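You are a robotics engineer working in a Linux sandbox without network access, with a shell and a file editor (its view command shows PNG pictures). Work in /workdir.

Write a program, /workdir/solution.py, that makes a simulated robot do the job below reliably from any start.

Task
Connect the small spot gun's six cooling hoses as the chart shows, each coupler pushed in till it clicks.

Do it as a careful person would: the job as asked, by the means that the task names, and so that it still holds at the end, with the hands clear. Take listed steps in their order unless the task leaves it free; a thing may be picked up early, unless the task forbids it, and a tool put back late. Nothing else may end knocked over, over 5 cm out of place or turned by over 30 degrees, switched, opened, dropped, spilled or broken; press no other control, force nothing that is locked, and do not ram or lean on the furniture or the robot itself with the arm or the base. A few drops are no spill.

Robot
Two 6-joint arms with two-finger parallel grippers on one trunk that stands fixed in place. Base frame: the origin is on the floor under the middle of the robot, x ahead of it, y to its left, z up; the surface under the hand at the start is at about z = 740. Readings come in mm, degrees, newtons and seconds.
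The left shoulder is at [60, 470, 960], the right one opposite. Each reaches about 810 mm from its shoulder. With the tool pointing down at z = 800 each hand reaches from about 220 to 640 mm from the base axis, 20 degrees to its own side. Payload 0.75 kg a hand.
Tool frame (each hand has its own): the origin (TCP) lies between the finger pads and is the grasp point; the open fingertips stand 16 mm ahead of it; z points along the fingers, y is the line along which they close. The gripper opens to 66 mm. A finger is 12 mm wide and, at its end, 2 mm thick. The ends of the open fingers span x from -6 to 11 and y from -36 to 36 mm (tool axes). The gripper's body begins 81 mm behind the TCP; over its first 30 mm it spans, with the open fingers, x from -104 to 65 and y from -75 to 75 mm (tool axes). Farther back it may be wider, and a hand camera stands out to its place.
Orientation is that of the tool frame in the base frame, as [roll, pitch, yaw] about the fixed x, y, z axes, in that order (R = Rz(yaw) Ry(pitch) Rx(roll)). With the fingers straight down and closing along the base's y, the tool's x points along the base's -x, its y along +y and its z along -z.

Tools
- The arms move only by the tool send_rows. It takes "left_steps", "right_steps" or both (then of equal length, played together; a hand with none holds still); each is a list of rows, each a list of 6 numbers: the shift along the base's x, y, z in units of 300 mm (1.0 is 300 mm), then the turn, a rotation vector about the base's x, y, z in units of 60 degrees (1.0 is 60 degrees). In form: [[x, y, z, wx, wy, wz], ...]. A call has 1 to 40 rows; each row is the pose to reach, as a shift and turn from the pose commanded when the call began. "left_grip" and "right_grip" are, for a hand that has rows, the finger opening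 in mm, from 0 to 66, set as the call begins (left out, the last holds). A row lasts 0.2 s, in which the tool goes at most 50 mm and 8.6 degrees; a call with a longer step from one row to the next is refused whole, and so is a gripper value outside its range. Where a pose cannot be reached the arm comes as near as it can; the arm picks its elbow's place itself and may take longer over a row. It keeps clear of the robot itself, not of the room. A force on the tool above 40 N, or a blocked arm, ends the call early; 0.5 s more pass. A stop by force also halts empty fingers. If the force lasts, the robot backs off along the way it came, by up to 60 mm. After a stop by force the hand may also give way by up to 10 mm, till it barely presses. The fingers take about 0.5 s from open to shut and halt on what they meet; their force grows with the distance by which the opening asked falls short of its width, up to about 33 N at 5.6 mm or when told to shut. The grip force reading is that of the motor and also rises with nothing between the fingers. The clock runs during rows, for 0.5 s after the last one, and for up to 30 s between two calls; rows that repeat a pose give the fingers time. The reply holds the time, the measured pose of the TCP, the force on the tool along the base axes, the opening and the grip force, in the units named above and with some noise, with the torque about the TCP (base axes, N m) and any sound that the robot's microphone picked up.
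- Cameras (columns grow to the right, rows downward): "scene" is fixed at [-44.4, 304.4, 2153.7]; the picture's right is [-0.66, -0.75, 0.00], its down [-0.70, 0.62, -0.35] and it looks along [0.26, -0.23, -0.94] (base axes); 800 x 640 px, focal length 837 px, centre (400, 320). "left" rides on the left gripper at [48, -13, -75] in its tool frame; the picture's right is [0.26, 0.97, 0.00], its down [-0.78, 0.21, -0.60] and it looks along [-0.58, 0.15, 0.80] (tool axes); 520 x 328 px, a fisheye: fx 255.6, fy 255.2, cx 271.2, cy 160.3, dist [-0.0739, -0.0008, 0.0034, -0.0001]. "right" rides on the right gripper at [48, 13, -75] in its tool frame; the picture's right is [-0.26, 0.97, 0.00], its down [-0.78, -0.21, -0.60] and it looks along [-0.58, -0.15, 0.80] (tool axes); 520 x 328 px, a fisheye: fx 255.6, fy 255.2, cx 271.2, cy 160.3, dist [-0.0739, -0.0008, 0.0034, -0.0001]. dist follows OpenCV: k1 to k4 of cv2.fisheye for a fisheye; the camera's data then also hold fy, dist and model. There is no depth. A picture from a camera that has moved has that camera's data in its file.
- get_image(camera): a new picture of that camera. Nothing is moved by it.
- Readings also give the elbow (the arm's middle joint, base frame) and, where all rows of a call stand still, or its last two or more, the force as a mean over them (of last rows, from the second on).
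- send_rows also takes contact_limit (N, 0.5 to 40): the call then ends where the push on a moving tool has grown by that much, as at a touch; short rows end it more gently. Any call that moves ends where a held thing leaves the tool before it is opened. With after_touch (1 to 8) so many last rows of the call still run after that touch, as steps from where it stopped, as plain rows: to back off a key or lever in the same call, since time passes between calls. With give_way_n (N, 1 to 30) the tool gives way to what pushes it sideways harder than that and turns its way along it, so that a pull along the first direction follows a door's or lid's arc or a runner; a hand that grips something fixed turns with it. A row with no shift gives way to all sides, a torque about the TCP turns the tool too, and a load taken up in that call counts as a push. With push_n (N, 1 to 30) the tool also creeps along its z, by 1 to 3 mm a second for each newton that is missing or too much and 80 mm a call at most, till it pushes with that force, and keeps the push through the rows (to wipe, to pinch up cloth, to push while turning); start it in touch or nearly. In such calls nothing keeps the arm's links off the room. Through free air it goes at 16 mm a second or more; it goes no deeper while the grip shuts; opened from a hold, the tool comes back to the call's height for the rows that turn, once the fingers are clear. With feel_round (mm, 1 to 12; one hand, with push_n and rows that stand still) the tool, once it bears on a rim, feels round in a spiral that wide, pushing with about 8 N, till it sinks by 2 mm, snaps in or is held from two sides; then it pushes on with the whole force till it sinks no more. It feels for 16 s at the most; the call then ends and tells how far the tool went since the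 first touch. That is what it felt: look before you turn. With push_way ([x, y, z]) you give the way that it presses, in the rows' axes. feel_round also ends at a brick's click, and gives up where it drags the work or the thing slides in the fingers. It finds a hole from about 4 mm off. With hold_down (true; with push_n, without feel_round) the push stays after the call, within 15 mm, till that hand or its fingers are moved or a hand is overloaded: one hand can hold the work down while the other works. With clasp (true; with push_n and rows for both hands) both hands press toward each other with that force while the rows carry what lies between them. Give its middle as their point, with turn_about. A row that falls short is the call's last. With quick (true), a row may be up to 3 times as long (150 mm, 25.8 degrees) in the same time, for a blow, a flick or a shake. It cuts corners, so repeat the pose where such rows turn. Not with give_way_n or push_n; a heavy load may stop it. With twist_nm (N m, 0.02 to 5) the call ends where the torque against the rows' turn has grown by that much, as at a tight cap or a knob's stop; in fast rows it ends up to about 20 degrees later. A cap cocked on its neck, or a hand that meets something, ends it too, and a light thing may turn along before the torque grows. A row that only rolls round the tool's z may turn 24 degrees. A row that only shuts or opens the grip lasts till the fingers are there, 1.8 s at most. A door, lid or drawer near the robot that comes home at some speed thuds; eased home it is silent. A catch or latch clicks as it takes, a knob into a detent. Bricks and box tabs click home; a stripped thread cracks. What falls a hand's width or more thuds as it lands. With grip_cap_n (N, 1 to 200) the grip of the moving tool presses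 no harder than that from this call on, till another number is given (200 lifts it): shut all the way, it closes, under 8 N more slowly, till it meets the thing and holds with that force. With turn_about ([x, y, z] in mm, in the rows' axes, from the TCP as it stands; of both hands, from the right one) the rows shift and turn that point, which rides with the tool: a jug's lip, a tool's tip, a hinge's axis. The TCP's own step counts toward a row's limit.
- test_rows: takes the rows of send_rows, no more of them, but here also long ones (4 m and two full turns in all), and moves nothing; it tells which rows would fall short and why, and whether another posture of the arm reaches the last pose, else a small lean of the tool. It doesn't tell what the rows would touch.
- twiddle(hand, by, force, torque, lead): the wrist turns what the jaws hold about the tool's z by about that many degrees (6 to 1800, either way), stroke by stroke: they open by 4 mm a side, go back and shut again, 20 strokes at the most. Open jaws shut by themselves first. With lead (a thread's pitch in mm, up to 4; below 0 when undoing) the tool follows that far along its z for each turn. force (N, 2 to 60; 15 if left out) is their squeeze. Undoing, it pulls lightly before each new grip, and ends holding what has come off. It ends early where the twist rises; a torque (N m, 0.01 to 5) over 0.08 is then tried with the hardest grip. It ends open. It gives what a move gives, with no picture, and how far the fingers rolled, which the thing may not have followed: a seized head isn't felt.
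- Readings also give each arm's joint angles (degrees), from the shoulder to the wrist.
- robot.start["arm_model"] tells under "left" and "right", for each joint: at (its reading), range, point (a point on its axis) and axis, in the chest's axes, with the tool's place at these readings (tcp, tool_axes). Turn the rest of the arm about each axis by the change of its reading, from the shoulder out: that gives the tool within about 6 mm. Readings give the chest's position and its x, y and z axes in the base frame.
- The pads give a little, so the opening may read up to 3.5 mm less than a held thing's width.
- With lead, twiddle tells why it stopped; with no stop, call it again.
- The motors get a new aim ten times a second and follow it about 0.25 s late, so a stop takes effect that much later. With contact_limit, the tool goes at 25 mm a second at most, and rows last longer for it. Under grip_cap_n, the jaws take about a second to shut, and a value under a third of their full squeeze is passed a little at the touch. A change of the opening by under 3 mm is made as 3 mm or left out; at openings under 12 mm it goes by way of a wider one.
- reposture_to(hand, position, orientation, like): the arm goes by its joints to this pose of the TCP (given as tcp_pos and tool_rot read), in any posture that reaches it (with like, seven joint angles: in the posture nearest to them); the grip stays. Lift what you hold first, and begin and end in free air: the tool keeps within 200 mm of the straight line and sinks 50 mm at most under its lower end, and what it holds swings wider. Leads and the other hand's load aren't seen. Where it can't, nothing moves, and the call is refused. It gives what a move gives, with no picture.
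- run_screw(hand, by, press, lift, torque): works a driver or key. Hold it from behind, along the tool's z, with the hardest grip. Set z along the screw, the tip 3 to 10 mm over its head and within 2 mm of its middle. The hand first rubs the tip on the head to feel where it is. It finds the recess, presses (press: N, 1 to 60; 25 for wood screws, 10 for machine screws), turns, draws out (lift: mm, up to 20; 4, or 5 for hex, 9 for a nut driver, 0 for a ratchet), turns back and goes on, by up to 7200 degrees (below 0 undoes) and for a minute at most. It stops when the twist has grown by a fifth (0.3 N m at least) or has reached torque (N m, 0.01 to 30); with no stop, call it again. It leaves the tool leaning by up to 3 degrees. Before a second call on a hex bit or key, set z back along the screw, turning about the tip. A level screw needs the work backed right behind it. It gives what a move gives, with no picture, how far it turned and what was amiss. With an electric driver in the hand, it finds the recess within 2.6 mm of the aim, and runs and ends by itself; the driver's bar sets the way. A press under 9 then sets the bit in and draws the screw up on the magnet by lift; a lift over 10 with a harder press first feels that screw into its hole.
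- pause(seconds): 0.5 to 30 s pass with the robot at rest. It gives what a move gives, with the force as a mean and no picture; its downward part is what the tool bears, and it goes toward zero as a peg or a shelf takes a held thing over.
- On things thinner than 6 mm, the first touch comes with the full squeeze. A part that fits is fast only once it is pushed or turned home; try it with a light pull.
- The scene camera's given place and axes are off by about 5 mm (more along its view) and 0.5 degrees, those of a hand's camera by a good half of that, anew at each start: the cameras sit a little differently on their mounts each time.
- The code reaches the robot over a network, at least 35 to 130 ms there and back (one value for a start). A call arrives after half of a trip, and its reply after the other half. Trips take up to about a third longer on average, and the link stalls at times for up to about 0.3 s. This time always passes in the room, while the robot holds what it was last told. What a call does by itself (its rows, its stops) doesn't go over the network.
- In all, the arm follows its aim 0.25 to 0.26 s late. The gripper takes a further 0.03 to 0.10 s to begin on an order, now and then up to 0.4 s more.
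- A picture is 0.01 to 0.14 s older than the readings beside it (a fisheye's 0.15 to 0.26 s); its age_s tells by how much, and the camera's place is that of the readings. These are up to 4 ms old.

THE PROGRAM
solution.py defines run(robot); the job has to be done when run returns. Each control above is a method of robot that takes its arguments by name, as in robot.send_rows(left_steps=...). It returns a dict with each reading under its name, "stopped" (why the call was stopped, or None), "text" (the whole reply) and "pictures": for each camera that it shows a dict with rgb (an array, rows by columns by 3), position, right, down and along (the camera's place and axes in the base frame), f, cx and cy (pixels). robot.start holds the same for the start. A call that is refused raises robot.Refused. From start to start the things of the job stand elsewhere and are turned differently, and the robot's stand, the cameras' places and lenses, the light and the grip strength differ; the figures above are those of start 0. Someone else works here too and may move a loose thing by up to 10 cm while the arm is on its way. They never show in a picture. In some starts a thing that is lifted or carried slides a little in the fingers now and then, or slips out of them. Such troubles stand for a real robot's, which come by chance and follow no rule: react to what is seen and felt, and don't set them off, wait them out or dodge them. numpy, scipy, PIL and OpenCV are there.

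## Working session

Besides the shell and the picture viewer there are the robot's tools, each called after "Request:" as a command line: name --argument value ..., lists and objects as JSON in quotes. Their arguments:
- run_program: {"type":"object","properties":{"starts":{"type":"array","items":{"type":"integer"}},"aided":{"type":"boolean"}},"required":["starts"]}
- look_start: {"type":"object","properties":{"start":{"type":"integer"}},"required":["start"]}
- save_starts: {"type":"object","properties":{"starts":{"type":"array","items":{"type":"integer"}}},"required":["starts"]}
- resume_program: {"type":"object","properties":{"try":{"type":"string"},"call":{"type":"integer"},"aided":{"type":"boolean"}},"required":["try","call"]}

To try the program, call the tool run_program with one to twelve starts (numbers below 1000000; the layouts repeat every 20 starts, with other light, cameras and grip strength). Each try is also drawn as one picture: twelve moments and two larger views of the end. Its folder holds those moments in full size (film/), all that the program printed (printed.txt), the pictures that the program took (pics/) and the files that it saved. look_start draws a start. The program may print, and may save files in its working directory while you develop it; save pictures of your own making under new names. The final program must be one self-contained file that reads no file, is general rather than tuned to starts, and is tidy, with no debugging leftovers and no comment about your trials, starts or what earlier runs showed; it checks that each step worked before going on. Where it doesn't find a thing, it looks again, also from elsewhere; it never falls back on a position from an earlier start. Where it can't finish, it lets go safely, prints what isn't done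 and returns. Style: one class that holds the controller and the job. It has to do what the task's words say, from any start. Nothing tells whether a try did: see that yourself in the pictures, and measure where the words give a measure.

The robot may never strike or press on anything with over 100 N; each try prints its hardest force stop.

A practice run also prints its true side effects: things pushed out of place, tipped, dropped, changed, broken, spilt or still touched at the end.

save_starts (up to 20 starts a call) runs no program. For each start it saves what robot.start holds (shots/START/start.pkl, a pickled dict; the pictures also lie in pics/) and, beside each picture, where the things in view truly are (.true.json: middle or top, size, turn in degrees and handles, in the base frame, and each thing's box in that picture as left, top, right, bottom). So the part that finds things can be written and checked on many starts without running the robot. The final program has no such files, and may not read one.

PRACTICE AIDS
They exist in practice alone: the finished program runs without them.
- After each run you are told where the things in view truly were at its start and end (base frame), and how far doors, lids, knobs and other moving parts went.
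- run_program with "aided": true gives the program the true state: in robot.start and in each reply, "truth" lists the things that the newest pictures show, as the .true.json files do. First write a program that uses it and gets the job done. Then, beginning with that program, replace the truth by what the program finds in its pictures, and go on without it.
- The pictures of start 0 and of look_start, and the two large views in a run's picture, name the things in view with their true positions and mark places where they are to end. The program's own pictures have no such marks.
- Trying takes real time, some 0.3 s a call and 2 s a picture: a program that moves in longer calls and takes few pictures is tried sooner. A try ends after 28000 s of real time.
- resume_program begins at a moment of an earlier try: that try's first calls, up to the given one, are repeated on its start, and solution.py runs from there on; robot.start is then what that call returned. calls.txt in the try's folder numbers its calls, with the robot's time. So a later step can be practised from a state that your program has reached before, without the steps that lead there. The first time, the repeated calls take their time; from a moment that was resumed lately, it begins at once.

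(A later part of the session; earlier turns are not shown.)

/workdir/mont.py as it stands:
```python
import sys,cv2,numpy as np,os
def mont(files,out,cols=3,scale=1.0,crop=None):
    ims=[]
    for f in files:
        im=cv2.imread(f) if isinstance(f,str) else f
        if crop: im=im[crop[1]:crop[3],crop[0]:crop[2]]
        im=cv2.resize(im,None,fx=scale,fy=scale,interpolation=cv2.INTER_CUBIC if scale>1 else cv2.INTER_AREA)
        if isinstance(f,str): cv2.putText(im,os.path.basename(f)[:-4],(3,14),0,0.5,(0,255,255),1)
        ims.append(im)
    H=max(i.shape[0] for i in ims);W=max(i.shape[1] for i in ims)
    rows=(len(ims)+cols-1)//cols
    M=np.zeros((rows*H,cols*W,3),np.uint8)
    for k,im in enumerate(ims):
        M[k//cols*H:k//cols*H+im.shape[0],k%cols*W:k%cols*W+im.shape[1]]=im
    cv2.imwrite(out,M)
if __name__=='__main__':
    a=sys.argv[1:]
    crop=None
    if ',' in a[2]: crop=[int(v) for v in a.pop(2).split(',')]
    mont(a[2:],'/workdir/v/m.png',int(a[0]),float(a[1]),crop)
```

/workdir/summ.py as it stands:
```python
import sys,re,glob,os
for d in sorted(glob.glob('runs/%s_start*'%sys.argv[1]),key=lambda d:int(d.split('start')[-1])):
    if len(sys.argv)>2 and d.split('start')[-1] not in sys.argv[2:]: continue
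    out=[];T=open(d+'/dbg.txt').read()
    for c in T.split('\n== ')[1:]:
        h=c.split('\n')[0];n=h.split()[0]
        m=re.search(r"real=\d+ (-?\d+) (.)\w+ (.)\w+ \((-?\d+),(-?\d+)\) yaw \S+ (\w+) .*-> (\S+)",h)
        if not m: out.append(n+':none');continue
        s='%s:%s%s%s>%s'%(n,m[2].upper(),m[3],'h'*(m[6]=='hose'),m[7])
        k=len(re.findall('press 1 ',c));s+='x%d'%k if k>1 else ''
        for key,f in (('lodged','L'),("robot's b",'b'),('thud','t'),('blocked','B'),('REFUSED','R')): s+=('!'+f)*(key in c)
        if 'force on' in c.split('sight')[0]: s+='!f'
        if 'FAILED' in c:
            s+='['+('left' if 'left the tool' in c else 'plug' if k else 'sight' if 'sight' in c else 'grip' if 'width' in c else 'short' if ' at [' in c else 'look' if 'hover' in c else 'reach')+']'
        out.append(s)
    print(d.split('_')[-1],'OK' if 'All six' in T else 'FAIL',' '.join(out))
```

Request:
run_program --starts '[62,64,65,66,67,68,70,71,60,63,72,73]'

```text
start 62: the program ran to its end; ended at 1107 s after 672 calls; force stops 23, the hardest at 40 N; side effects: none; picture: runs/031_start62/film.png
truly, at the start (base frame, mm): blue cooling hose middle [262.0, -101.0, 745.0]; blue hose coupler middle [249.0, 149.0, 748.0], turned 3.0 degrees; blue hose coupler middle [275.0, -351.0, 748.0], turned 3.0 degrees; blue cooling hose middle [305.0, 81.0, 745.0]; blue hose coupler middle [336.0, 329.0, 748.0], turned -7.0 degrees; blue hose coupler middle [278.0, -167.0, 748.0], turned -7.0 degrees; blue cooling hose middle [312.0, -88.0, 747.0]; blue hose coupler middle [275.0, 159.0, 749.0], turned -74.0 degrees; blue hose coupler middle [328.0, -337.0, 748.0], turned 5.0 degrees; red cooling hose middle [384.0, 109.0, 745.0]; red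 hose coupler middle [446.0, 351.0, 748.0], turned -17.0 degrees; red hose coupler middle [335.0, -136.0, 748.0], turned -12.0 degrees; red cooling hose middle [470.0, -122.0, 745.0]; red hose coupler middle [467.0, 128.0, 748.0], turned 1.0 degrees; red hose coupler middle [474.0, -372.0, 748.0], turned 1.0 degrees; red cooling hose middle [427.0, -91.0, 745.0]
truly, at the end (base frame, mm): blue cooling hose middle [346.0, -100.0, 797.0]; blue hose coupler middle [472.0, 4.0, 802.0], turned -89.0 degrees; blue hose coupler middle [472.0, -205.0, 802.0], turned -41.0 degrees; blue cooling hose middle [352.0, 108.0, 776.0]; blue hose coupler middle [471.0, 206.0, 802.0], turned 86.0 degrees; blue hose coupler middle [471.0, 40.0, 802.0], turned -89.0 degrees; blue cooling hose middle [362.0, -184.0, 791.0]; blue hose coupler middle [472.0, -32.0, 802.0], turned -91.0 degrees; blue hose coupler middle [472.0, -335.0, 802.0], turned -112.0 degrees; red cooling hose middle [356.0, 51.0, 769.0]; red hose coupler middle [472.0, 170.0, 802.0], turned 85.0 degrees; red hose coupler middle [472.0, -68.0, 801.0], turned 94.0 degrees; red cooling hose middle [355.0, -254.0, 770.0]; red hose coupler middle [472.0, -140.0, 801.0], turned 87.0 degrees; red hose coupler middle [472.0, -371.0, 802.0], turned 153.0 degrees; red cooling hose middle [406.0, -88.0, 796.0]
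All six hoses are connected.

start 64: the program ran to its end; ended at 983 s after 639 calls; force stops 24, the hardest at 40 N; side effects: none; picture: runs/031_start64/film.png
truly, at the start (base frame, mm): blue cooling hose middle [238.0, -33.0, 745.0]; blue hose coupler middle [213.0, 216.0, 748.0], turned 6.0 degrees; blue hose coupler middle [263.0, -282.0, 748.0], turned 6.0 degrees; blue cooling hose middle [255.0, 111.0, 745.0]; blue hose coupler middle [232.0, 360.0, 748.0], turned 5.0 degrees; blue hose coupler middle [277.0, -139.0, 748.0], turned 5.0 degrees; blue cooling hose middle [351.0, -161.0, 745.0]; blue hose coupler middle [302.0, 84.0, 748.0], turned 8.0 degrees; blue hose coupler middle [404.0, -405.0, 748.0], turned 7.0 degrees; red cooling hose middle [372.0, -71.0, 747.0]; red hose coupler middle [431.0, 171.0, 748.0], turned -11.0 degrees; red hose coupler middle [301.0, -310.0, 749.0], turned 168.0 degrees; red cooling hose middle [352.0, 31.0, 748.0]; red hose coupler middle [314.0, 278.0, 748.0], turned 7.0 degrees; red hose coupler middle [400.0, -214.0, 749.0], turned -75.0 degrees; red cooling hose middle [464.0, 138.0, 745.0]
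truly, at the end (base frame, mm): blue cooling hose middle [361.0, -135.0, 787.0]; blue hose coupler middle [471.0, 18.0, 802.0], turned -89.0 degrees; blue hose coupler middle [472.0, -285.0, 802.0], turned -92.0 degrees; blue cooling hose middle [347.0, 174.0, 774.0]; blue hose coupler middle [472.0, 256.0, 802.0], turned -85.0 degrees; blue hose coupler middle [472.0, 90.0, 802.0], turned -89.0 degrees; blue cooling hose middle [351.0, -50.0, 772.0]; blue hose coupler middle [472.0, 54.0, 802.0], turned -88.0 degrees; blue hose coupler middle [471.0, -155.0, 802.0], turned -116.0 degrees; red cooling hose middle [353.0, -207.0, 776.0]; red hose coupler middle [472.0, -90.0, 802.0], turned 159.0 degrees; red hose coupler middle [472.0, -321.0, 802.0], turned -89.0 degrees; red cooling hose middle [346.0, -121.0, 775.0]; red hose coupler middle [471.0, -54.0, 802.0], turned -92.0 degrees; red hose coupler middle [472.0, -191.0, 802.0], turned -89.0 degrees; red cooling hose middle [355.0, 98.0, 771.0]
All six hoses are connected.

start 65: the program ran to its end; ended at 759 s after 473 calls; force stops 20, the hardest at 40 N; side effects: none; picture: runs/031_start65/film.png
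truly, at the start (base frame, mm): blue cooling hose middle [310.0, -26.0, 749.0]; blue hose coupler middle [389.0, 205.0, 749.0], turned 154.0 degrees; blue hose coupler middle [296.0, -273.0, 748.0], turned 0.0 degrees; blue cooling hose middle [297.0, 171.0, 745.0]; blue hose coupler middle [272.0, 420.0, 748.0], turned 1.0 degrees; blue hose coupler middle [323.0, -77.0, 748.0], turned 3.0 degrees; blue cooling hose middle [351.0, -13.0, 745.0]; blue hose coupler middle [357.0, 237.0, 748.0], turned 6.0 degrees; blue hose coupler middle [347.0, -263.0, 748.0], turned 1.0 degrees; red cooling hose middle [406.0, 184.0, 745.0]; red hose coupler middle [420.0, 434.0, 748.0], turned -2.0 degrees; red hose coupler middle [392.0, -65.0, 748.0], turned -3.0 degrees; red cooling hose middle [471.0, -109.0, 745.0]; red hose coupler middle [486.0, 140.0, 748.0], turned 15.0 degrees; red hose coupler middle [427.0, -355.0, 748.0], turned -12.0 degrees; red cooling hose middle [436.0, -113.0, 747.0]
truly, at the end (base frame, mm): blue cooling hose middle [414.0, -84.0, 785.0]; blue hose coupler middle [522.0, 68.0, 802.0], turned 91.0 degrees; blue hose coupler middle [522.0, -235.0, 802.0], turned 89.0 degrees; blue cooling hose middle [396.0, 223.0, 778.0]; blue hose coupler middle [522.0, 306.0, 802.0], turned -90.0 degrees; blue hose coupler middle [522.0, 139.0, 802.0], turned -89.0 degrees; blue cooling hose middle [398.0, -5.0, 781.0]; blue hose coupler middle [522.0, 103.0, 802.0], turned -89.0 degrees; blue hose coupler middle [521.0, -105.0, 802.0], turned -38.0 degrees; red cooling hose middle [403.0, 150.0, 781.0]; red hose coupler middle [522.0, 270.0, 802.0], turned -57.0 degrees; red hose coupler middle [521.0, 32.0, 802.0], turned -87.0 degrees; red cooling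 hose middle [404.0, -156.0, 772.0]; red hose coupler middle [522.0, -40.0, 802.0], turned -90.0 degrees; red hose coupler middle [522.0, -271.0, 802.0], turned -98.0 degrees; red cooling hose middle [398.0, -70.0, 772.0]
All six hoses are connected.

start 66: the program ran to its end; ended at 836 s after 528 calls; force stops 23, the hardest at 40 N; side effects: none; picture: runs/031_start66/film.png
truly, at the start (base frame, mm): blue cooling hose middle [224.0, -25.0, 745.0]; blue hose coupler middle [207.0, 224.0, 748.0], turned 12.0 degrees; blue hose coupler middle [219.0, -274.0, 748.0], turned -1.0 degrees; blue cooling hose middle [254.0, 108.0, 745.0]; blue hose coupler middle [246.0, 358.0, 748.0], turned 7.0 degrees; blue hose coupler middle [255.0, -142.0, 748.0], turned 2.0 degrees; blue cooling hose middle [386.0, -68.0, 745.0]; blue hose coupler middle [455.0, 172.0, 748.0], turned -12.0 degrees; blue hose coupler middle [321.0, -309.0, 748.0], turned -10.0 degrees; red cooling hose middle [312.0, 45.0, 745.0]; red hose coupler middle [292.0, 294.0, 748.0], turned 4.0 degrees; red hose coupler middle [331.0, -204.0, 748.0], turned -179.0 degrees; red cooling hose middle [365.0, -61.0, 748.0]; red hose coupler middle [314.0, 183.0, 748.0], turned 21.0 degrees; red hose coupler middle [389.0, -309.0, 748.0], turned 2.0 degrees; red cooling hose middle [416.0, -24.0, 748.0]
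truly, at the end (base frame, mm): blue cooling hose middle [348.0, -50.0, 781.0]; blue hose coupler middle [470.0, 54.0, 802.0], turned -89.0 degrees; blue hose coupler middle [472.0, -155.0, 802.0], turned -90.0 degrees; blue cooling hose middle [362.0, -133.0, 789.0]; blue hose coupler middle [471.0, 18.0, 802.0], turned -87.0 degrees; blue hose coupler middle [472.0, -285.0, 802.0], turned -90.0 degrees; blue cooling hose middle [348.0, 172.0, 772.0]; blue hose coupler middle [472.0, 256.0, 802.0], turned 88.0 degrees; blue hose coupler middle [472.0, 90.0, 802.0], turned 107.0 degrees; red cooling hose middle [353.0, 99.0, 778.0]; red hose coupler middle [472.0, 220.0, 802.0], turned -91.0 degrees; red hose coupler middle [472.0, -18.0, 802.0], turned 95.0 degrees; red cooling hose middle [352.0, -205.0, 778.0]; red hose coupler middle [472.0, -90.0, 802.0], turned -90.0 degrees; red hose coupler middle [472.0, -321.0, 802.0], turned -96.0 degrees; red cooling hose middle [347.0, -124.0, 772.0]
All six hoses are connected.

start 67: the program ran to its end; ended at 1044 s after 603 calls; force stops 20, the hardest at 46 N; side effects: none; picture: runs/031_start67/film.png
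truly, at the start (base frame, mm): blue cooling hose middle [244.0, -104.0, 745.0]; blue hose coupler middle [244.0, 146.0, 748.0], turned 0.0 degrees; blue hose coupler middle [245.0, -354.0, 748.0], turned 0.0 degrees; blue cooling hose middle [272.0, 108.0, 745.0]; blue hose coupler middle [277.0, 358.0, 748.0], turned -1.0 degrees; blue hose coupler middle [268.0, -142.0, 748.0], turned -1.0 degrees; blue cooling hose middle [301.0, -150.0, 745.0]; blue hose coupler middle [311.0, 100.0, 748.0], turned -1.0 degrees; blue hose coupler middle [292.0, -400.0, 748.0], turned -1.0 degrees; red cooling hose middle [468.0, 13.0, 745.0]; red hose coupler middle [475.0, 263.0, 748.0], turned 0.0 degrees; red hose coupler middle [458.0, -237.0, 748.0], turned -2.0 degrees; red cooling hose middle [505.0, -129.0, 747.0]; red hose coupler middle [487.0, 120.0, 748.0], turned 5.0 degrees; red hose coupler middle [522.0, -378.0, 749.0], turned -84.0 degrees; red cooling hose middle [371.0, 99.0, 745.0]
truly, at the end (base frame, mm): blue cooling hose middle [363.0, -130.0, 784.0]; blue hose coupler middle [472.0, 18.0, 802.0], turned -88.0 degrees; blue hose coupler middle [472.0, -285.0, 802.0], turned -91.0 degrees; blue cooling hose middle [351.0, 148.0, 782.0]; blue hose coupler middle [472.0, 256.0, 802.0], turned -88.0 degrees; blue hose coupler middle [472.0, 89.0, 802.0], turned 158.0 degrees; blue cooling hose middle [352.0, -35.0, 780.0]; blue hose coupler middle [472.0, 54.0, 802.0], turned 87.0 degrees; blue hose coupler middle [472.0, -155.0, 802.0], turned -92.0 degrees; red cooling hose middle [353.0, -210.0, 772.0]; red hose coupler middle [470.0, -90.0, 801.0], turned 5.0 degrees; red hose coupler middle [472.0, -321.0, 802.0], turned 93.0 degrees; red cooling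 hose middle [505.0, -129.0, 747.0]; red hose coupler middle [487.0, 120.0, 748.0], turned 5.0 degrees; red hose coupler middle [522.0, -378.0, 749.0], turned -84.0 degrees; red cooling hose middle [350.0, -138.0, 773.0]
Not connected: 4-B

start 68: the program ran to its end; ended at 1188 s after 698 calls; force stops 23, the hardest at 45 N; side effects: none; picture: runs/031_start68/film.png
truly, at the start (base frame, mm): blue cooling hose middle [280.0, -22.0, 745.0]; blue hose coupler middle [278.0, 228.0, 748.0], turned 0.0 degrees; blue hose coupler middle [281.0, -272.0, 748.0], turned 0.0 degrees; blue cooling hose middle [321.0, 150.0, 745.0]; blue hose coupler middle [311.0, 400.0, 748.0], turned 2.0 degrees; blue hose coupler middle [331.0, -99.0, 748.0], turned 2.0 degrees; blue cooling hose middle [466.0, -14.0, 749.0]; blue hose coupler middle [491.0, 234.0, 750.0], turned 173.0 degrees; blue hose coupler middle [451.0, -263.0, 748.0], turned -3.0 degrees; red cooling hose middle [427.0, 209.0, 748.0]; red hose coupler middle [390.0, 455.0, 748.0], turned -1.0 degrees; red hose coupler middle [488.0, -33.0, 749.0], turned -163.0 degrees; red cooling hose middle [478.0, 129.0, 747.0]; red hose coupler middle [521.0, 375.0, 748.0], turned -4.0 degrees; red hose coupler middle [423.0, -115.0, 748.0], turned -9.0 degrees; red cooling hose middle [495.0, 150.0, 745.0]
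truly, at the end (base frame, mm): blue cooling hose middle [398.0, 273.0, 773.0]; blue hose coupler middle [522.0, 356.0, 802.0], turned -75.0 degrees; blue hose coupler middle [522.0, 190.0, 802.0], turned -91.0 degrees; blue cooling hose middle [413.0, -26.0, 784.0]; blue hose coupler middle [521.0, 118.0, 802.0], turned 24.0 degrees; blue hose coupler middle [522.0, -185.0, 802.0], turned -93.0 degrees; blue cooling hose middle [409.0, 18.0, 788.0]; blue hose coupler middle [521.0, 154.0, 802.0], turned 91.0 degrees; blue hose coupler middle [521.0, -55.0, 802.0], turned 90.0 degrees; red cooling hose middle [400.0, -106.0, 789.0]; red hose coupler middle [522.0, 10.0, 802.0], turned -90.0 degrees; red hose coupler middle [522.0, -221.0, 802.0], turned -87.0 degrees; red cooling hose middle [410.0, 186.0, 773.0]; red hose coupler middle [522.0, 320.0, 802.0], turned 161.0 degrees; red hose coupler middle [522.0, 82.0, 802.0], turned -88.0 degrees; red cooling hose middle [403.0, 2.0, 773.0]
All six hoses are connected.

start 70: the program ran to its end; ended at 862 s after 534 calls; force stops 19, the hardest at 40 N; side effects: none; picture: runs/031_start70/film.png
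truly, at the start (base frame, mm): blue cooling hose middle [250.0, -7.0, 745.0]; blue hose coupler middle [246.0, 243.0, 748.0], turned 1.0 degrees; blue hose coupler middle [254.0, -257.0, 748.0], turned 1.0 degrees; blue cooling hose middle [281.0, 139.0, 745.0]; blue hose coupler middle [305.0, 388.0, 748.0], turned -8.0 degrees; blue hose coupler middle [266.0, -110.0, 748.0], turned -6.0 degrees; blue cooling hose middle [403.0, -49.0, 751.0]; blue hose coupler middle [478.0, 186.0, 749.0], turned 160.0 degrees; blue hose coupler middle [393.0, -293.0, 748.0], turned 8.0 degrees; red cooling hose middle [370.0, 208.0, 745.0]; red hose coupler middle [365.0, 458.0, 748.0], turned -1.0 degrees; red hose coupler middle [405.0, -38.0, 748.0], turned 18.0 degrees; red cooling hose middle [477.0, -25.0, 745.0]; red hose coupler middle [453.0, 224.0, 748.0], turned 17.0 degrees; red hose coupler middle [500.0, -274.0, 748.0], turned 10.0 degrees; red cooling hose middle [435.0, 211.0, 745.0]
truly, at the end (base frame, mm): blue cooling hose middle [348.0, 50.0, 784.0]; blue hose coupler middle [472.0, 154.0, 802.0], turned -89.0 degrees; blue hose coupler middle [472.0, -55.0, 802.0], turned -93.0 degrees; blue cooling hose middle [347.0, 274.0, 777.0]; blue hose coupler middle [472.0, 356.0, 802.0], turned -84.0 degrees; blue hose coupler middle [472.0, 190.0, 802.0], turned -90.0 degrees; blue cooling hose middle [363.0, -33.0, 785.0]; blue hose coupler middle [472.0, 118.0, 802.0], turned -91.0 degrees; blue hose coupler middle [472.0, -185.0, 802.0], turned -85.0 degrees; red cooling hose middle [354.0, 199.0, 779.0]; red hose coupler middle [472.0, 320.0, 802.0], turned 90.0 degrees; red hose coupler middle [472.0, 82.0, 802.0], turned 90.0 degrees; red cooling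 hose middle [354.0, -105.0, 772.0]; red hose coupler middle [472.0, 10.0, 802.0], turned 85.0 degrees; red hose coupler middle [472.0, -221.0, 802.0], turned 175.0 degrees; red cooling hose middle [348.0, -17.0, 772.0]
All six hoses are connected.

start 71: the program ran to its end; ended at 888 s after 506 calls; force stops 14, the hardest at 40 N; side effects: gh red hose b on the floor; picture: runs/031_start71/film.png
truly, at the start (base frame, mm): blue cooling hose middle [285.0, -91.0, 745.0]; blue hose coupler middle [276.0, 159.0, 748.0], turned 2.0 degrees; blue hose coupler middle [295.0, -340.0, 748.0], turned 2.0 degrees; blue cooling hose middle [309.0, -3.0, 745.0]; blue hose coupler middle [307.0, 247.0, 748.0], turned 1.0 degrees; blue hose coupler middle [311.0, -253.0, 748.0], turned 1.0 degrees; blue cooling hose middle [360.0, -57.0, 745.0]; blue hose coupler middle [358.0, 194.0, 748.0], turned 0.0 degrees; blue hose coupler middle [361.0, -307.0, 748.0], turned 0.0 degrees; red cooling hose middle [397.0, 20.0, 745.0]; red hose coupler middle [418.0, 269.0, 748.0], turned -4.0 degrees; red hose coupler middle [376.0, -229.0, 748.0], turned -4.0 degrees; red cooling hose middle [480.0, -134.0, 745.0]; red hose coupler middle [525.0, 111.0, 748.0], turned -12.0 degrees; red hose coupler middle [418.0, -376.0, 748.0], turned -16.0 degrees; red cooling hose middle [488.0, -43.0, 748.0]
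truly, at the end (base frame, mm): blue cooling hose middle [398.0, -99.0, 778.0]; blue hose coupler middle [520.0, 4.0, 802.0], turned -87.0 degrees; blue hose coupler middle [522.0, -205.0, 802.0], turned -90.0 degrees; blue cooling hose middle [397.0, 120.0, 775.0]; blue hose coupler middle [521.0, 206.0, 803.0], turned -91.0 degrees; blue hose coupler middle [522.0, 40.0, 802.0], turned -91.0 degrees; blue cooling hose middle [417.0, -181.0, 774.0]; blue hose coupler middle [522.0, -32.0, 802.0], turned -88.0 degrees; blue hose coupler middle [522.0, -335.0, 802.0], turned -90.0 degrees; red cooling hose middle [404.0, 51.0, 774.0]; red hose coupler middle [522.0, 170.0, 802.0], turned -87.0 degrees; red hose coupler middle [522.0, -68.0, 802.0], turned -90.0 degrees; red cooling hose middle [404.0, -256.0, 772.0]; red hose coupler middle [522.0, -140.0, 802.0], turned -88.0 degrees; red hose coupler middle [522.0, -371.0, 802.0], turned -165.0 degrees; red cooling hose middle [257.0, -127.0, 19.0]
Not connected: 5-D

start 60: the program ran to its end; ended at 1087 s after 605 calls; force stops 20, the hardest at 40 N; side effects: none; picture: runs/031_start60/film.png
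truly, at the start (base frame, mm): blue cooling hose middle [222.0, -67.0, 745.0]; blue hose coupler middle [222.0, 183.0, 748.0], turned 0.0 degrees; blue hose coupler middle [221.0, -317.0, 748.0], turned 0.0 degrees; blue cooling hose middle [270.0, 31.0, 745.0]; blue hose coupler middle [269.0, 281.0, 748.0], turned 0.0 degrees; blue hose coupler middle [271.0, -220.0, 748.0], turned 0.0 degrees; blue cooling hose middle [326.0, -33.0, 745.0]; blue hose coupler middle [322.0, 217.0, 748.0], turned 1.0 degrees; blue hose coupler middle [330.0, -283.0, 748.0], turned 1.0 degrees; red cooling hose middle [348.0, 70.0, 745.0]; red hose coupler middle [349.0, 320.0, 748.0], turned 0.0 degrees; red hose coupler middle [348.0, -180.0, 748.0], turned 0.0 degrees; red cooling hose middle [399.0, -112.0, 747.0]; red hose coupler middle [468.0, 127.0, 749.0], turned -110.0 degrees; red hose coupler middle [356.0, -358.0, 748.0], turned -7.0 degrees; red cooling hose middle [429.0, 132.0, 745.0]
truly, at the end (base frame, mm): blue cooling hose middle [351.0, -50.0, 774.0]; blue hose coupler middle [472.0, 54.0, 802.0], turned -87.0 degrees; blue hose coupler middle [472.0, -155.0, 802.0], turned -91.0 degrees; blue cooling hose middle [363.0, -133.0, 783.0]; blue hose coupler middle [472.0, 18.0, 802.0], turned -84.0 degrees; blue hose coupler middle [472.0, -285.0, 802.0], turned -91.0 degrees; blue cooling hose middle [348.0, 173.0, 773.0]; blue hose coupler middle [472.0, 256.0, 802.0], turned 87.0 degrees; blue hose coupler middle [472.0, 90.0, 802.0], turned -89.0 degrees; red cooling hose middle [343.0, -126.0, 784.0]; red hose coupler middle [471.0, -54.0, 802.0], turned -91.0 degrees; red hose coupler middle [472.0, -191.0, 802.0], turned -91.0 degrees; red cooling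 hose middle [354.0, -205.0, 771.0]; red hose coupler middle [472.0, -90.0, 802.0], turned -90.0 degrees; red hose coupler middle [472.0, -321.0, 802.0], turned -123.0 degrees; red cooling hose middle [355.0, 103.0, 771.0]
All six hoses are connected.

start 63: the program ran to its end; ended at 921 s after 561 calls; force stops 16, the hardest at 40 N; side effects: none; picture: runs/031_start63/film.png
truly, at the start (base frame, mm): blue cooling hose middle [217.0, -77.0, 745.0]; blue hose coupler middle [219.0, 173.0, 748.0], turned 0.0 degrees; blue hose coupler middle [216.0, -327.0, 748.0], turned 0.0 degrees; blue cooling hose middle [314.0, 141.0, 745.0]; blue hose coupler middle [359.0, 387.0, 748.0], turned -10.0 degrees; blue hose coupler middle [268.0, -104.0, 748.0], turned -10.0 degrees; blue cooling hose middle [423.0, -110.0, 748.0]; blue hose coupler middle [479.0, 133.0, 748.0], turned 170.0 degrees; blue hose coupler middle [381.0, -355.0, 748.0], turned -5.0 degrees; red cooling hose middle [443.0, 140.0, 745.0]; red hose coupler middle [454.0, 390.0, 748.0], turned -2.0 degrees; red hose coupler middle [453.0, -109.0, 748.0], turned 14.0 degrees; red cooling hose middle [346.0, -44.0, 745.0]; red hose coupler middle [366.0, 206.0, 748.0], turned -4.0 degrees; red hose coupler middle [326.0, -293.0, 748.0], turned -4.0 degrees; red cooling hose middle [401.0, 21.0, 747.0]
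truly, at the end (base frame, mm): blue cooling hose middle [369.0, -5.0, 791.0]; blue hose coupler middle [472.0, 54.0, 802.0], turned -90.0 degrees; blue hose coupler middle [472.0, -155.0, 802.0], turned -91.0 degrees; blue cooling hose middle [354.0, 191.0, 773.0]; blue hose coupler middle [471.0, 256.0, 802.0], turned 110.0 degrees; blue hose coupler middle [472.0, 90.0, 802.0], turned -88.0 degrees; blue cooling hose middle [364.0, -133.0, 777.0]; blue hose coupler middle [471.0, 18.0, 802.0], turned -89.0 degrees; blue hose coupler middle [472.0, -285.0, 802.0], turned -93.0 degrees; red cooling hose middle [354.0, -206.0, 771.0]; red hose coupler middle [472.0, -90.0, 801.0], turned -22.0 degrees; red hose coupler middle [472.0, -321.0, 802.0], turned 91.0 degrees; red cooling hose middle [348.0, -96.0, 792.0]; red hose coupler middle [471.0, -54.0, 802.0], turned -89.0 degrees; red hose coupler middle [472.0, -191.0, 802.0], turned 91.0 degrees; red cooling hose middle [358.0, 79.0, 783.0]
All six hoses are connected.

start 72: the program ran to its end; ended at 858 s after 520 calls; force stops 22, the hardest at 40 N; side effects: none; picture: runs/031_start72/film.png
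truly, at the start (base frame, mm): blue cooling hose middle [214.0, -92.0, 745.0]; blue hose coupler middle [213.0, 158.0, 748.0], turned 0.0 degrees; blue hose coupler middle [214.0, -342.0, 748.0], turned 0.0 degrees; blue cooling hose middle [272.0, 83.0, 745.0]; blue hose coupler middle [260.0, 333.0, 748.0], turned 3.0 degrees; blue hose coupler middle [284.0, -167.0, 748.0], turned 3.0 degrees; blue cooling hose middle [333.0, -113.0, 745.0]; blue hose coupler middle [306.0, 135.0, 748.0], turned 6.0 degrees; blue hose coupler middle [359.0, -362.0, 748.0], turned 6.0 degrees; red cooling hose middle [422.0, 187.0, 748.0]; red hose coupler middle [378.0, 433.0, 748.0], turned 13.0 degrees; red hose coupler middle [441.0, -61.0, 748.0], turned -2.0 degrees; red cooling hose middle [417.0, 15.0, 745.0]; red hose coupler middle [433.0, 264.0, 748.0], turned 7.0 degrees; red hose coupler middle [405.0, -234.0, 748.0], turned 0.0 degrees; red cooling hose middle [462.0, 106.0, 745.0]
truly, at the end (base frame, mm): blue cooling hose middle [361.0, -83.0, 792.0]; blue hose coupler middle [472.0, 68.0, 802.0], turned -89.0 degrees; blue hose coupler middle [472.0, -235.0, 802.0], turned -91.0 degrees; blue cooling hose middle [359.0, 184.0, 780.0]; blue hose coupler middle [472.0, 306.0, 802.0], turned 130.0 degrees; blue hose coupler middle [472.0, 139.0, 802.0], turned 91.0 degrees; blue cooling hose middle [386.0, 55.0, 788.0]; blue hose coupler middle [472.0, 104.0, 802.0], turned -91.0 degrees; blue hose coupler middle [472.0, -105.0, 802.0], turned -91.0 degrees; red cooling hose middle [349.0, -156.0, 790.0]; red hose coupler middle [472.0, -40.0, 802.0], turned -90.0 degrees; red hose coupler middle [472.0, -271.0, 802.0], turned -90.0 degrees; red cooling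 hose middle [376.0, -6.0, 791.0]; red hose coupler middle [471.0, -4.0, 802.0], turned -92.0 degrees; red hose coupler middle [471.0, -140.0, 802.0], turned -92.0 degrees; red cooling hose middle [356.0, 148.0, 769.0]
All six hoses are connected.

start 73: the program ran to its end; ended at 880 s after 532 calls; force stops 25, the hardest at 40 N; side effects: none; picture: runs/031_start73/film.png
truly, at the start (base frame, mm): blue cooling hose middle [267.0, 95.0, 747.0]; blue hose coupler middle [272.0, 344.0, 748.0], turned -5.0 degrees; blue hose coupler middle [302.0, -151.0, 749.0], turned -75.0 degrees; blue cooling hose middle [297.0, -6.0, 745.0]; blue hose coupler middle [307.0, 242.0, 748.0], turned 1.0 degrees; blue hose coupler middle [266.0, -253.0, 748.0], turned -5.0 degrees; blue cooling hose middle [359.0, -25.0, 745.0]; blue hose coupler middle [348.0, 225.0, 748.0], turned 3.0 degrees; blue hose coupler middle [370.0, -275.0, 748.0], turned 3.0 degrees; red cooling hose middle [495.0, 194.0, 745.0]; red hose coupler middle [465.0, 442.0, 748.0], turned 8.0 degrees; red hose coupler middle [526.0, -54.0, 748.0], turned -177.0 degrees; red cooling hose middle [512.0, -88.0, 746.0]; red hose coupler middle [488.0, 151.0, 749.0], turned -1.0 degrees; red hose coupler middle [435.0, -317.0, 748.0], turned 140.0 degrees; red cooling hose middle [458.0, 149.0, 748.0]
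truly, at the end (base frame, mm): blue cooling hose middle [409.0, -34.0, 778.0]; blue hose coupler middle [522.0, 104.0, 801.0], turned -87.0 degrees; blue hose coupler middle [522.0, -105.0, 802.0], turned -110.0 degrees; blue cooling hose middle [478.0, 155.0, 825.0]; blue hose coupler middle [522.0, 306.0, 802.0], turned -121.0 degrees; blue hose coupler middle [522.0, 139.0, 802.0], turned -87.0 degrees; blue cooling hose middle [423.0, -71.0, 771.0]; blue hose coupler middle [522.0, 68.0, 802.0], turned -102.0 degrees; blue hose coupler middle [522.0, -235.0, 802.0], turned -93.0 degrees; red cooling hose middle [406.0, 142.0, 772.0]; red hose coupler middle [522.0, 270.0, 802.0], turned 87.0 degrees; red hose coupler middle [522.0, 32.0, 802.0], turned -94.0 degrees; red cooling hose middle [409.0, -126.0, 788.0]; red hose coupler middle [522.0, -40.0, 802.0], turned -91.0 degrees; red hose coupler middle [521.0, -271.0, 802.0], turned -91.0 degrees; red cooling hose middle [394.0, -74.0, 780.0]
All six hoses are connected.
```

```bash
cd /workdir; python3 summ.py 031; grep -h 'fingers\| socket \[' runs/031_start*/dbg.txt | grep '^left\|^right' | cut -c1-100 | paste - - | head -30
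```

```text
start60 OK 1:Rb>~ 2:Lb>~ 3:Lr>~ 4:Rr>~ 5:Lr>~ 6:Lr>B 7:Rr>4 8:Rr>F 9:Rr>6 10:Lb>2 11:Rb>C 12:Lb>3 13:Rb>E 14:Rr>D[look] 15:Lb>A[grip] 16:Rr>D[look] 17:Lrh>~ 18:Lb>A 19:Lb>1 20:Lrh>~ 21:Rr>5[look] 22:Rr>D 23:Rrh>~ 24:Rr>5[look] 25:Rr>5[look] 26:Rrh>~ 27:Lr>5
start62 OK 1:Rb>~ 2:Rr>~ 3:Rr>~ 4:Rrh>~ 5:Rr>F 6:Rr>6 7:Rr>5 8:Rr>D 9:Lr>4 10:Lr>B 11:Rb>C!t[sight] 12:Lb>Ax2 13:Lbh>~ 14:Rb>~ 15:Lbh>~ 16:Rb>1[look] 17:Lb>1[grip] 18:Rb>1!L[plug] 19:Lb>1 20:Rb>E 21:Rb>3[grip] 22:Rbh>~ 23:Rb>3x2 24:Rb>C 25:Lb>2x2
start63 OK 1:Lr>~ 2:Rr>~ 3:Lr>~ 4:Rr>~ 5:Rb>~ 6:Rb>~[left] 7:Rb>~ 8:Rr>Fx2 9:Rr>6 10:Rb>E 11:Lb>3 12:Rr>D 13:Lr>5 14:Lb>2 15:Rb>C 16:Lb>~ 17:Lb>A 18:Lbh>~ 19:Lb>1 20:Rr>4 21:Lr>B
start64 OK 1:Rr>~ 2:Lr>~ 3:Rr>4 4:Lrh>~ 5:Lr>B 6:Rb>C 7:Lb>2x3 8:Rr>F 9:Rr>6!b[short] 10:Rrh>~[grip] 11:Rrh>~ 12:Rr>6 13:Rr>Dx3 14:Lr>5 15:Rb>E 16:Rb>3!b 17:Lbh>~ 18:Lb>A 19:Lbh>~ 20:Lbh>~ 21:Lb>1
start65 OK 1:Lb>~ 2:Lr>~ 3:Lr>~ 4:Rr>~ 5:Rr>F 6:Lr>6 7:Lr>5 8:Rr>D 9:Rb>E 10:Lb>3 11:Rb>C 12:Lb>2 13:Lr>B 14:Lr>4 15:Lb>A 16:Lb>1
start66 OK 1:Rr>~ 2:Rr>~ 3:Lr>~ 4:Rr>~ 5:Lb>A 6:Lb>1x2 7:Rr>5 8:Rr>D 9:Rr>F 10:Rr>6 11:Rr>4 12:Lr>B 13:Lb>2 14:Rb>C!b 15:Rb>E[short] 16:Lb>3 17:Rb>~ 18:Rb>E
start67 FAIL 1:Rr>Fx2 2:Rr>6 3:Rr>D[look] 4:Rr>D[look] 5:Lr>~ 6:Rr>D[look] 7:Rr>D[look] 8:Lrh>~ 9:Lr>5x2 10:Rr>D!f[look] 11:Rr>D 12:Lb>3 13:Rb>E 14:Lb>1 15:Lb>A[left] 16:Lb>A 17:Lbh>~ 18:Lb>2x2 19:Rb>~ 20:Rb>C 21:Rr>5~!L 22:Rr>5[sight] 23:Lr>5 24:none 25:none 26:none 27:none 28:none 29:none
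start68 OK 1:Lr>~ 2:Lr>~ 3:Rb>~ 4:Lb>~ 5:Rr>~ 6:Rr>D 7:Lr>5 8:Lr>B 9:Lr>4 10:Lb>3x2 11:Rb>E 12:Lb>2 13:Rb>C 14:Rr>F!b[short] 15:Lb>A[short] 16:Lb>A!f[short] 17:Lr>~ 18:Lr>~ 19:Lrh>~ 20:Lb>A 21:Lb>1 22:Lr>~[left] 23:Rrh>~!b[reach] 24:Lrh>~!f 25:Lr>~ 26:Lrh>~ 27:Rr>Fx2 28:Lr>6
start70 OK 1:Lb>~[grip] 2:Rr>~ 3:Lb>~ 4:Lr>~ 5:Lr>6 6:Rr>F 7:Lr>D 8:Lr>5 9:Lb>3 10:Rb>E 11:Lr>B 12:Lr>4 13:Rb>C 14:Lb>2 15:Lb>A 16:Lb>1[short] 17:Lbh>~ 18:Lb>1
start71 FAIL 1:Lr>~ 2:Rr>~ 3:Rr>~ 4:Rr>F 5:Rr>6 6:Lr>~ 7:Lb>3 8:Rbh>~[grip] 9:Rbh>~[grip] 10:Rbh>~[look] 11:Lbh>~[look] 12:Lbh>~[look] 13:Rbh>~!t 14:Rb>E 15:Lr>B 16:Rr>4 17:Lb>2 18:Rb>Cx2 19:Rb>1 20:Lb>A 21:none 22:none 23:none 24:none 25:none 26:none
start72 OK 1:Rb>~ 2:Rr>~ 3:Lr>~ 4:Rr>4 5:Lrh>~ 6:Lr>B 7:Rr>D 8:Lr>5 9:Lb>2 10:Rb>C 11:Lb>3 12:Rb>E 13:Rr>F!b 14:Rr>6 15:Lb>~ 16:Lb>~ 17:Lb>1 18:Lb>A
start73 OK 1:Lr>~ 2:Rr>~ 3:Lr>~ 4:Lr>B 5:Rr>4 6:Lb>A[sight] 7:Rb>C!b 8:Lb>2 9:Lb>A 10:Lb>1 11:Lr>~ 12:Rbh>~ 13:Rb>~ 14:Lb>3 15:Rb>E 16:Rr>D 17:Lr>5 18:Lr>6 19:Rr>F
left fingers [ 8.2  2.2 -7.1] 0.98	left socket [-7.6 -2.2 -3. ] [-1.   2.2  1.9] 97.0
right fingers [ 3.4  2.1 -5.7] 0.98	right socket [-14.8  -4.4  -4.9] [2.2 2.3 0.4] 126.0
left fingers [-0.2  0.6  1. ] 0.95	left socket [-5.  -4.6 -0.3] [-2.8  1.   2.7] 106.0
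right fingers [ 0.3  0.4 -5.9] 0.98	right socket [-2.  -7.3 -1.7] [ 0.9  1.  -2.9] 135.0
left fingers [-4.1  0.6  1.4] 0.96	left socket [-24.1  11.4  -2.6] [-3.6  1.3  4.6] 87.0
right fingers [-1.3 -1.4 -3. ] 0.98	right socket [-15.8  17.1  -1.7] [-2.6 -0.3 -1.2] 80.0
left fingers [-3.7  3.6 -0.1] 1.0	left socket [-7.4 10.8  1.1] [-0.8  0.8  0.4] 95.0
right fingers [ 0.7 -0.9 -3. ] 1.0	right socket [ 1.6 -1.9  3.4] [-0.6  0.8 -4.1] 34.0
right fingers [ 0.1 -0.  -0. ] 1.0	right socket [-2.8 32.3  5.5] [0.  0.4 2.9] 94.0
left fingers [-2.6  2.3  1.4] 1.0	left socket [-3.  -2.8 -2.2] [-3.8  1.5  3.9] 105.0
right fingers [0.  1.6 0.3] 0.98	right socket [ 3.2 -4.2 -1.2] [-1.6  1.2  2.4] 130.0
left fingers [ 2.  -0.7 -3.9] 1.0	left socket [-1.6 -7.2  3.7] [ 0.1 -0.1 -0.3] 90.0
right fingers [ 2.3 -1.4 -5.7] 1.0	right socket [ 0.9  7.1 -0.8] [-2.6  0.1  4.4] 123.0
left fingers [ 6.  -2.9 -4.6] 1.0	left socket [-3.  -3.1 -0.5] [-0.1  0.8 -0.5] 106.0
right fingers [-3.2  1.5  2.4] 1.0	right socket [-3.3 -9.2 -4.4] [-0.7  1.8 -1.8] 136.0
left fingers [ 2.6 -1.4  0.4] 0.88	left socket [-20.3  -9.6   0.8] [-0.8  0.5  0. ] 91.0
right fingers [ 1.2  0.5 -1.7] 1.0	right socket [-26.1  -7.7  -8.8] [ 4.6  2.7 -3.6] 132.0
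left fingers [ 1.9 -2.5 -2.6] 1.0	left socket [  1.9 -11.3   5.4] [-3.7  0.5 -0.2] 117.0
right fingers [-3.1 -0.5  2.3] 0.71	right fingers [-3.1 -0.5  2.2] 0.71
right socket [  8.7 -12.1  -6.2] [ 0.   1.2 -3. ] 108.0	left fingers [-3.  -0.1 -2.9] 0.92
left socket [  1.  -23.8   5.4] [ 2.   0.1 -5.6] 128.0	right fingers [-2.7 -1.9  0.3] 0.98
right socket [-4.  -0.6 -0.9] [ 2.7  0.9 -0.5] 118.0	left fingers [ 3.9 -0.6 -6.5] 1.0
left socket [-6.9  1.  -0.5] [-2.4  1.3 -0.1] 94.0	right fingers [ 2.7 -0.4  2. ] 1.0
right socket [-2.5 -0.4 -2.8] [-1.   0.4 -1.2] 136.0	left fingers [0.  3.6 1.5] 0.99
left socket [-11.2  -2.7  -4.3] [-4.4  1.7  4.1] 87.0	right fingers [-0.   3.1 -1.5] 1.0
right socket [-16.5   0.7   0.1] [3.1 2.  1.7] 114.0	
```

```bash
cd /workdir && python3 mont.py 4 0.48 runs/031_start67/top{01,02,03,04,05,06,08,10,12,14,16,18,20,21,22,23}.jpg
```

```text
(no output)
```

View /workdir/v/m.png

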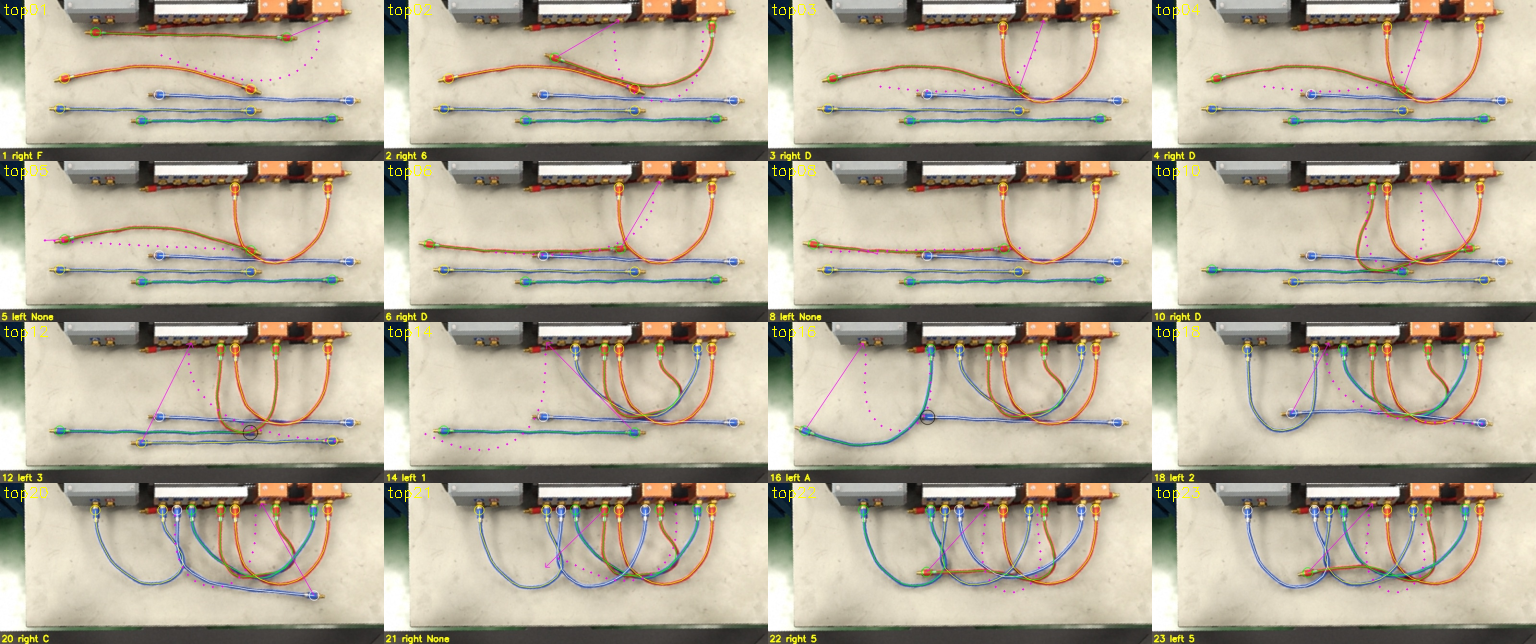

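```bash
cd /workdir && ls -d runs/*_start{7,27,47,67}; for d in runs/02*_start{7,27,47} runs/031_start67; do echo $d; grep -m2 '^  red' $d/dbg.txt | cut -c1-220; done; python3 summ.py 025 47; python3 summ.py 024 27; sed -n '/^== 23 /,$p' runs/031_start67/dbg.txt | grep -v '^   ' | cut -c1-200 | tail -32; python3 mont.py 4 0.48 runs/031_start71/top{01,02,03,04,05,06,07,08,09,10,11,12,13,14,15,16}.jpg
```

```text
runs/018_start7
runs/022_start7
runs/024_start27
runs/025_start47
runs/031_start67
runs/022_start7
  red [-16, -3, -3, 2] [[((328, -142), 0.95), ((356, 346), 0.92)], [((462, -236), 0.91), ((476, 264), 0.83)], [((528, -378), 0.7), ((488, 121), 0.7)]]
  red [-71, -58, -53, -52] [[((328, -142), 0.94), ((356, 346), 0.92)], [((445, -234), 0.88), ((476, 264), 0.87)], [((433, -432), 0.97), ((489, 34), 0.65)]]
runs/024_start27
  red [0, 8, 13, 13] [[((322, -144), 0.9), ((356, 340), 0.92), 7], [((474, 256), 0.82), ((454, -238), 0.8), 16], [((486, 114), 0.67), ((518, -381), 0.58), 46]]
  red [-55, -39, -36, -36] [[((356, 340), 0.92), ((322, -144), 0.9), 6], [((437, -237), 0.86), ((474, 256), 0.81), 16], [((426, -442), 0.87), ((478, 42), 0.75), 12]]
runs/025_start47
  red [45, 46, 54, 57] [[((358, 348), 0.88), ((326, -140), 0.78), 18], [((477, 264), 0.74), ((458, -234), 0.69), 36], [((489, 120), 0.68), ((522, -377), 0.49), 47]]
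  red [28, 34, 41, 42] [[((231, 402), 0.85), ((342, -84), 0.82), 11], [((477, 264), 0.72), ((458, -234), 0.68), 36], [((489, 120), 0.69), ((522, -378), 0.48), 47]]
runs/031_start67
  red [25, 33, 40, 40] [[((354, 342), 0.87), ((326, -143), 0.81), 15], [((474, 260), 0.78), ((460, -237), 0.76), 29]]
  red [1, 7, 20, 21] [[((354, 342), 0.89), ((326, -144), 0.82), 13], ['F', ((408, 64), 0.84), 15]]
start47 OK 1:Lr>~!b 2:Lr>~ 3:Rr>~ 4:Rr>~ 5:Rr>5 6:Rr>D 7:Lb>3 8:Rb>E 9:Lr>B 10:Lrh>~ 11:Rr>4[short] 12:Rr>4[short] 13:Lrh>~ 14:Rr>4 15:Rb>C 16:Lb>2[short] 17:Lbh>~ 18:Lb>2[short] 19:Lb>2[short] 20:Rbh>~ 21:Lbh>~ 22:Lb>2 23:Rrh>~[grip] 24:Lb>1 25:Lb>A 26:Lrh>~ 27:Rr>Fx2 28:Rr>6[sight] 29:Rrh>~!f 30:Rr>6
start27 FAIL 1:Rr>~ 2:Rr>F 3:Rr>6 4:Lr>B 5:Rr>4[sight] 6:Rr>4 7:Rb>C 8:Lb>2 9:Lb>1 10:Lb>A 11:Rb>E 12:Lb>3x3 13:Lrh>~ 14:Rrh>~ 15:Lr>5x3 16:Rr>Dx2 17:Rr>6~!L 18:Rrh>~[look] 19:Rrh>~ 20:Rrh>~ 21:Rrh>~[grip] 22:Rrh>~[grip] 23:Rrh>~ 24:Rrh>~[look] 25:Rrh>~[grip] 26:Rrh>~!f 27:Rr>F~!L 28:Rrh>~ 29:Rrh>~ 30:Rr>~ 31:Rr>~ 32:Rrh>~ 33:Rrh>~ 34:Rr>~ 35:Rrh>~ 36:Rrh>~ 37:Rrh>~ 38:Rrh>~ 39:Rr>~ 40:Rrh>~ 41:Rrh>~ 42:Rrh>~ 43:Rrh>~ 44:Rrh>~ 45:Rrh>~ 46:Rrh>~
  red [-9, 4, 33, 53] [['F', '6', 23], ['D', '5', 24]]
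== 24 t=974 real=1931 none
  blue [-123, -53, -13, 18] [['3', 'E', 13], ['2', 'C', 14], ['1', 'A', 16]]
  red [-29, -17, 30, 31] [['F', '6', 24], ['D', '5', 24]]
  lookout left [140.5 -17.5   0. ] 0.13
  blue [-103, -36, -10, 9] [['1', 'A', 16], ['2', 'C', 23], ['3', 'E', 24]]
  red [-3, 68, 69, 107] [['D', '5', 36], ['F', '6', 37]]
== 25 t=990 real=1950 none
  blue [-122, -53, -13, 18] [['3', 'E', 13], ['2', 'C', 15], ['1', 'A', 16]]
  red [-29, -17, 31, 32] [['F', '6', 23], ['D', '5', 24]]
  lookout right [ 0.5 -2.   0. ] 0.16
  blue [-99, -38, 4, 37] [['3', 'E', 14], ['2', 'C', 19], ['1', 'A', 25]]
  red [-41, -32, 16, 20] [['F', '6', 18], ['D', '5', 23]]
== 26 t=1006 real=1971 none
  blue [-122, -53, -12, 18] [['3', 'E', 13], ['2', 'C', 15], ['1', 'A', 16]]
  red [-29, -17, 32, 34] [['F', '6', 23], ['D', '5', 24]]
== 27 t=1006 real=1978 none
  blue [-123, -53, -13, 18] [['3', 'E', 13], ['2', 'C', 14], ['1', 'A', 16]]
  red [-30, -17, 29, 31] [['F', '6', 23], ['D', '5', 24]]
  lookout left [132.    5.5   0. ] 0.13
  blue [-103, -36, -26, 22] [['1', 'A', 17], ['2', 'C', 22], ['3', 'E', 24]]
  red [-4, 67, 67, 109] [['D', '5', 35], ['F', '6', 37]]
== 28 t=1025 real=1996 none
  blue [-122, -53, -13, 19] [['3', 'E', 13], ['2', 'C', 15], ['1', 'A', 16]]
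  red [-30, -17, 29, 30] [['F', '6', 23], ['D', '5', 23]]
  lookout right [ 1.5 -3.   0. ] 0.16
  blue [-97, -36, 5, 37] [['3', 'E', 15], ['2', 'C', 20], ['1', 'A', 24]]
  red [-37, -30, 19, 25] [['F', '6', 20], ['D', '5', 24]]
== 29 t=1040 real=2015 none
  blue [-122, -53, -12, 19] [['3', 'E', 13], ['2', 'C', 15], ['1', 'A', 16]]
  red [-29, -16, 32, 33] [['F', '6', 23], ['D', '5', 24]]
Not connected: 4-B
```

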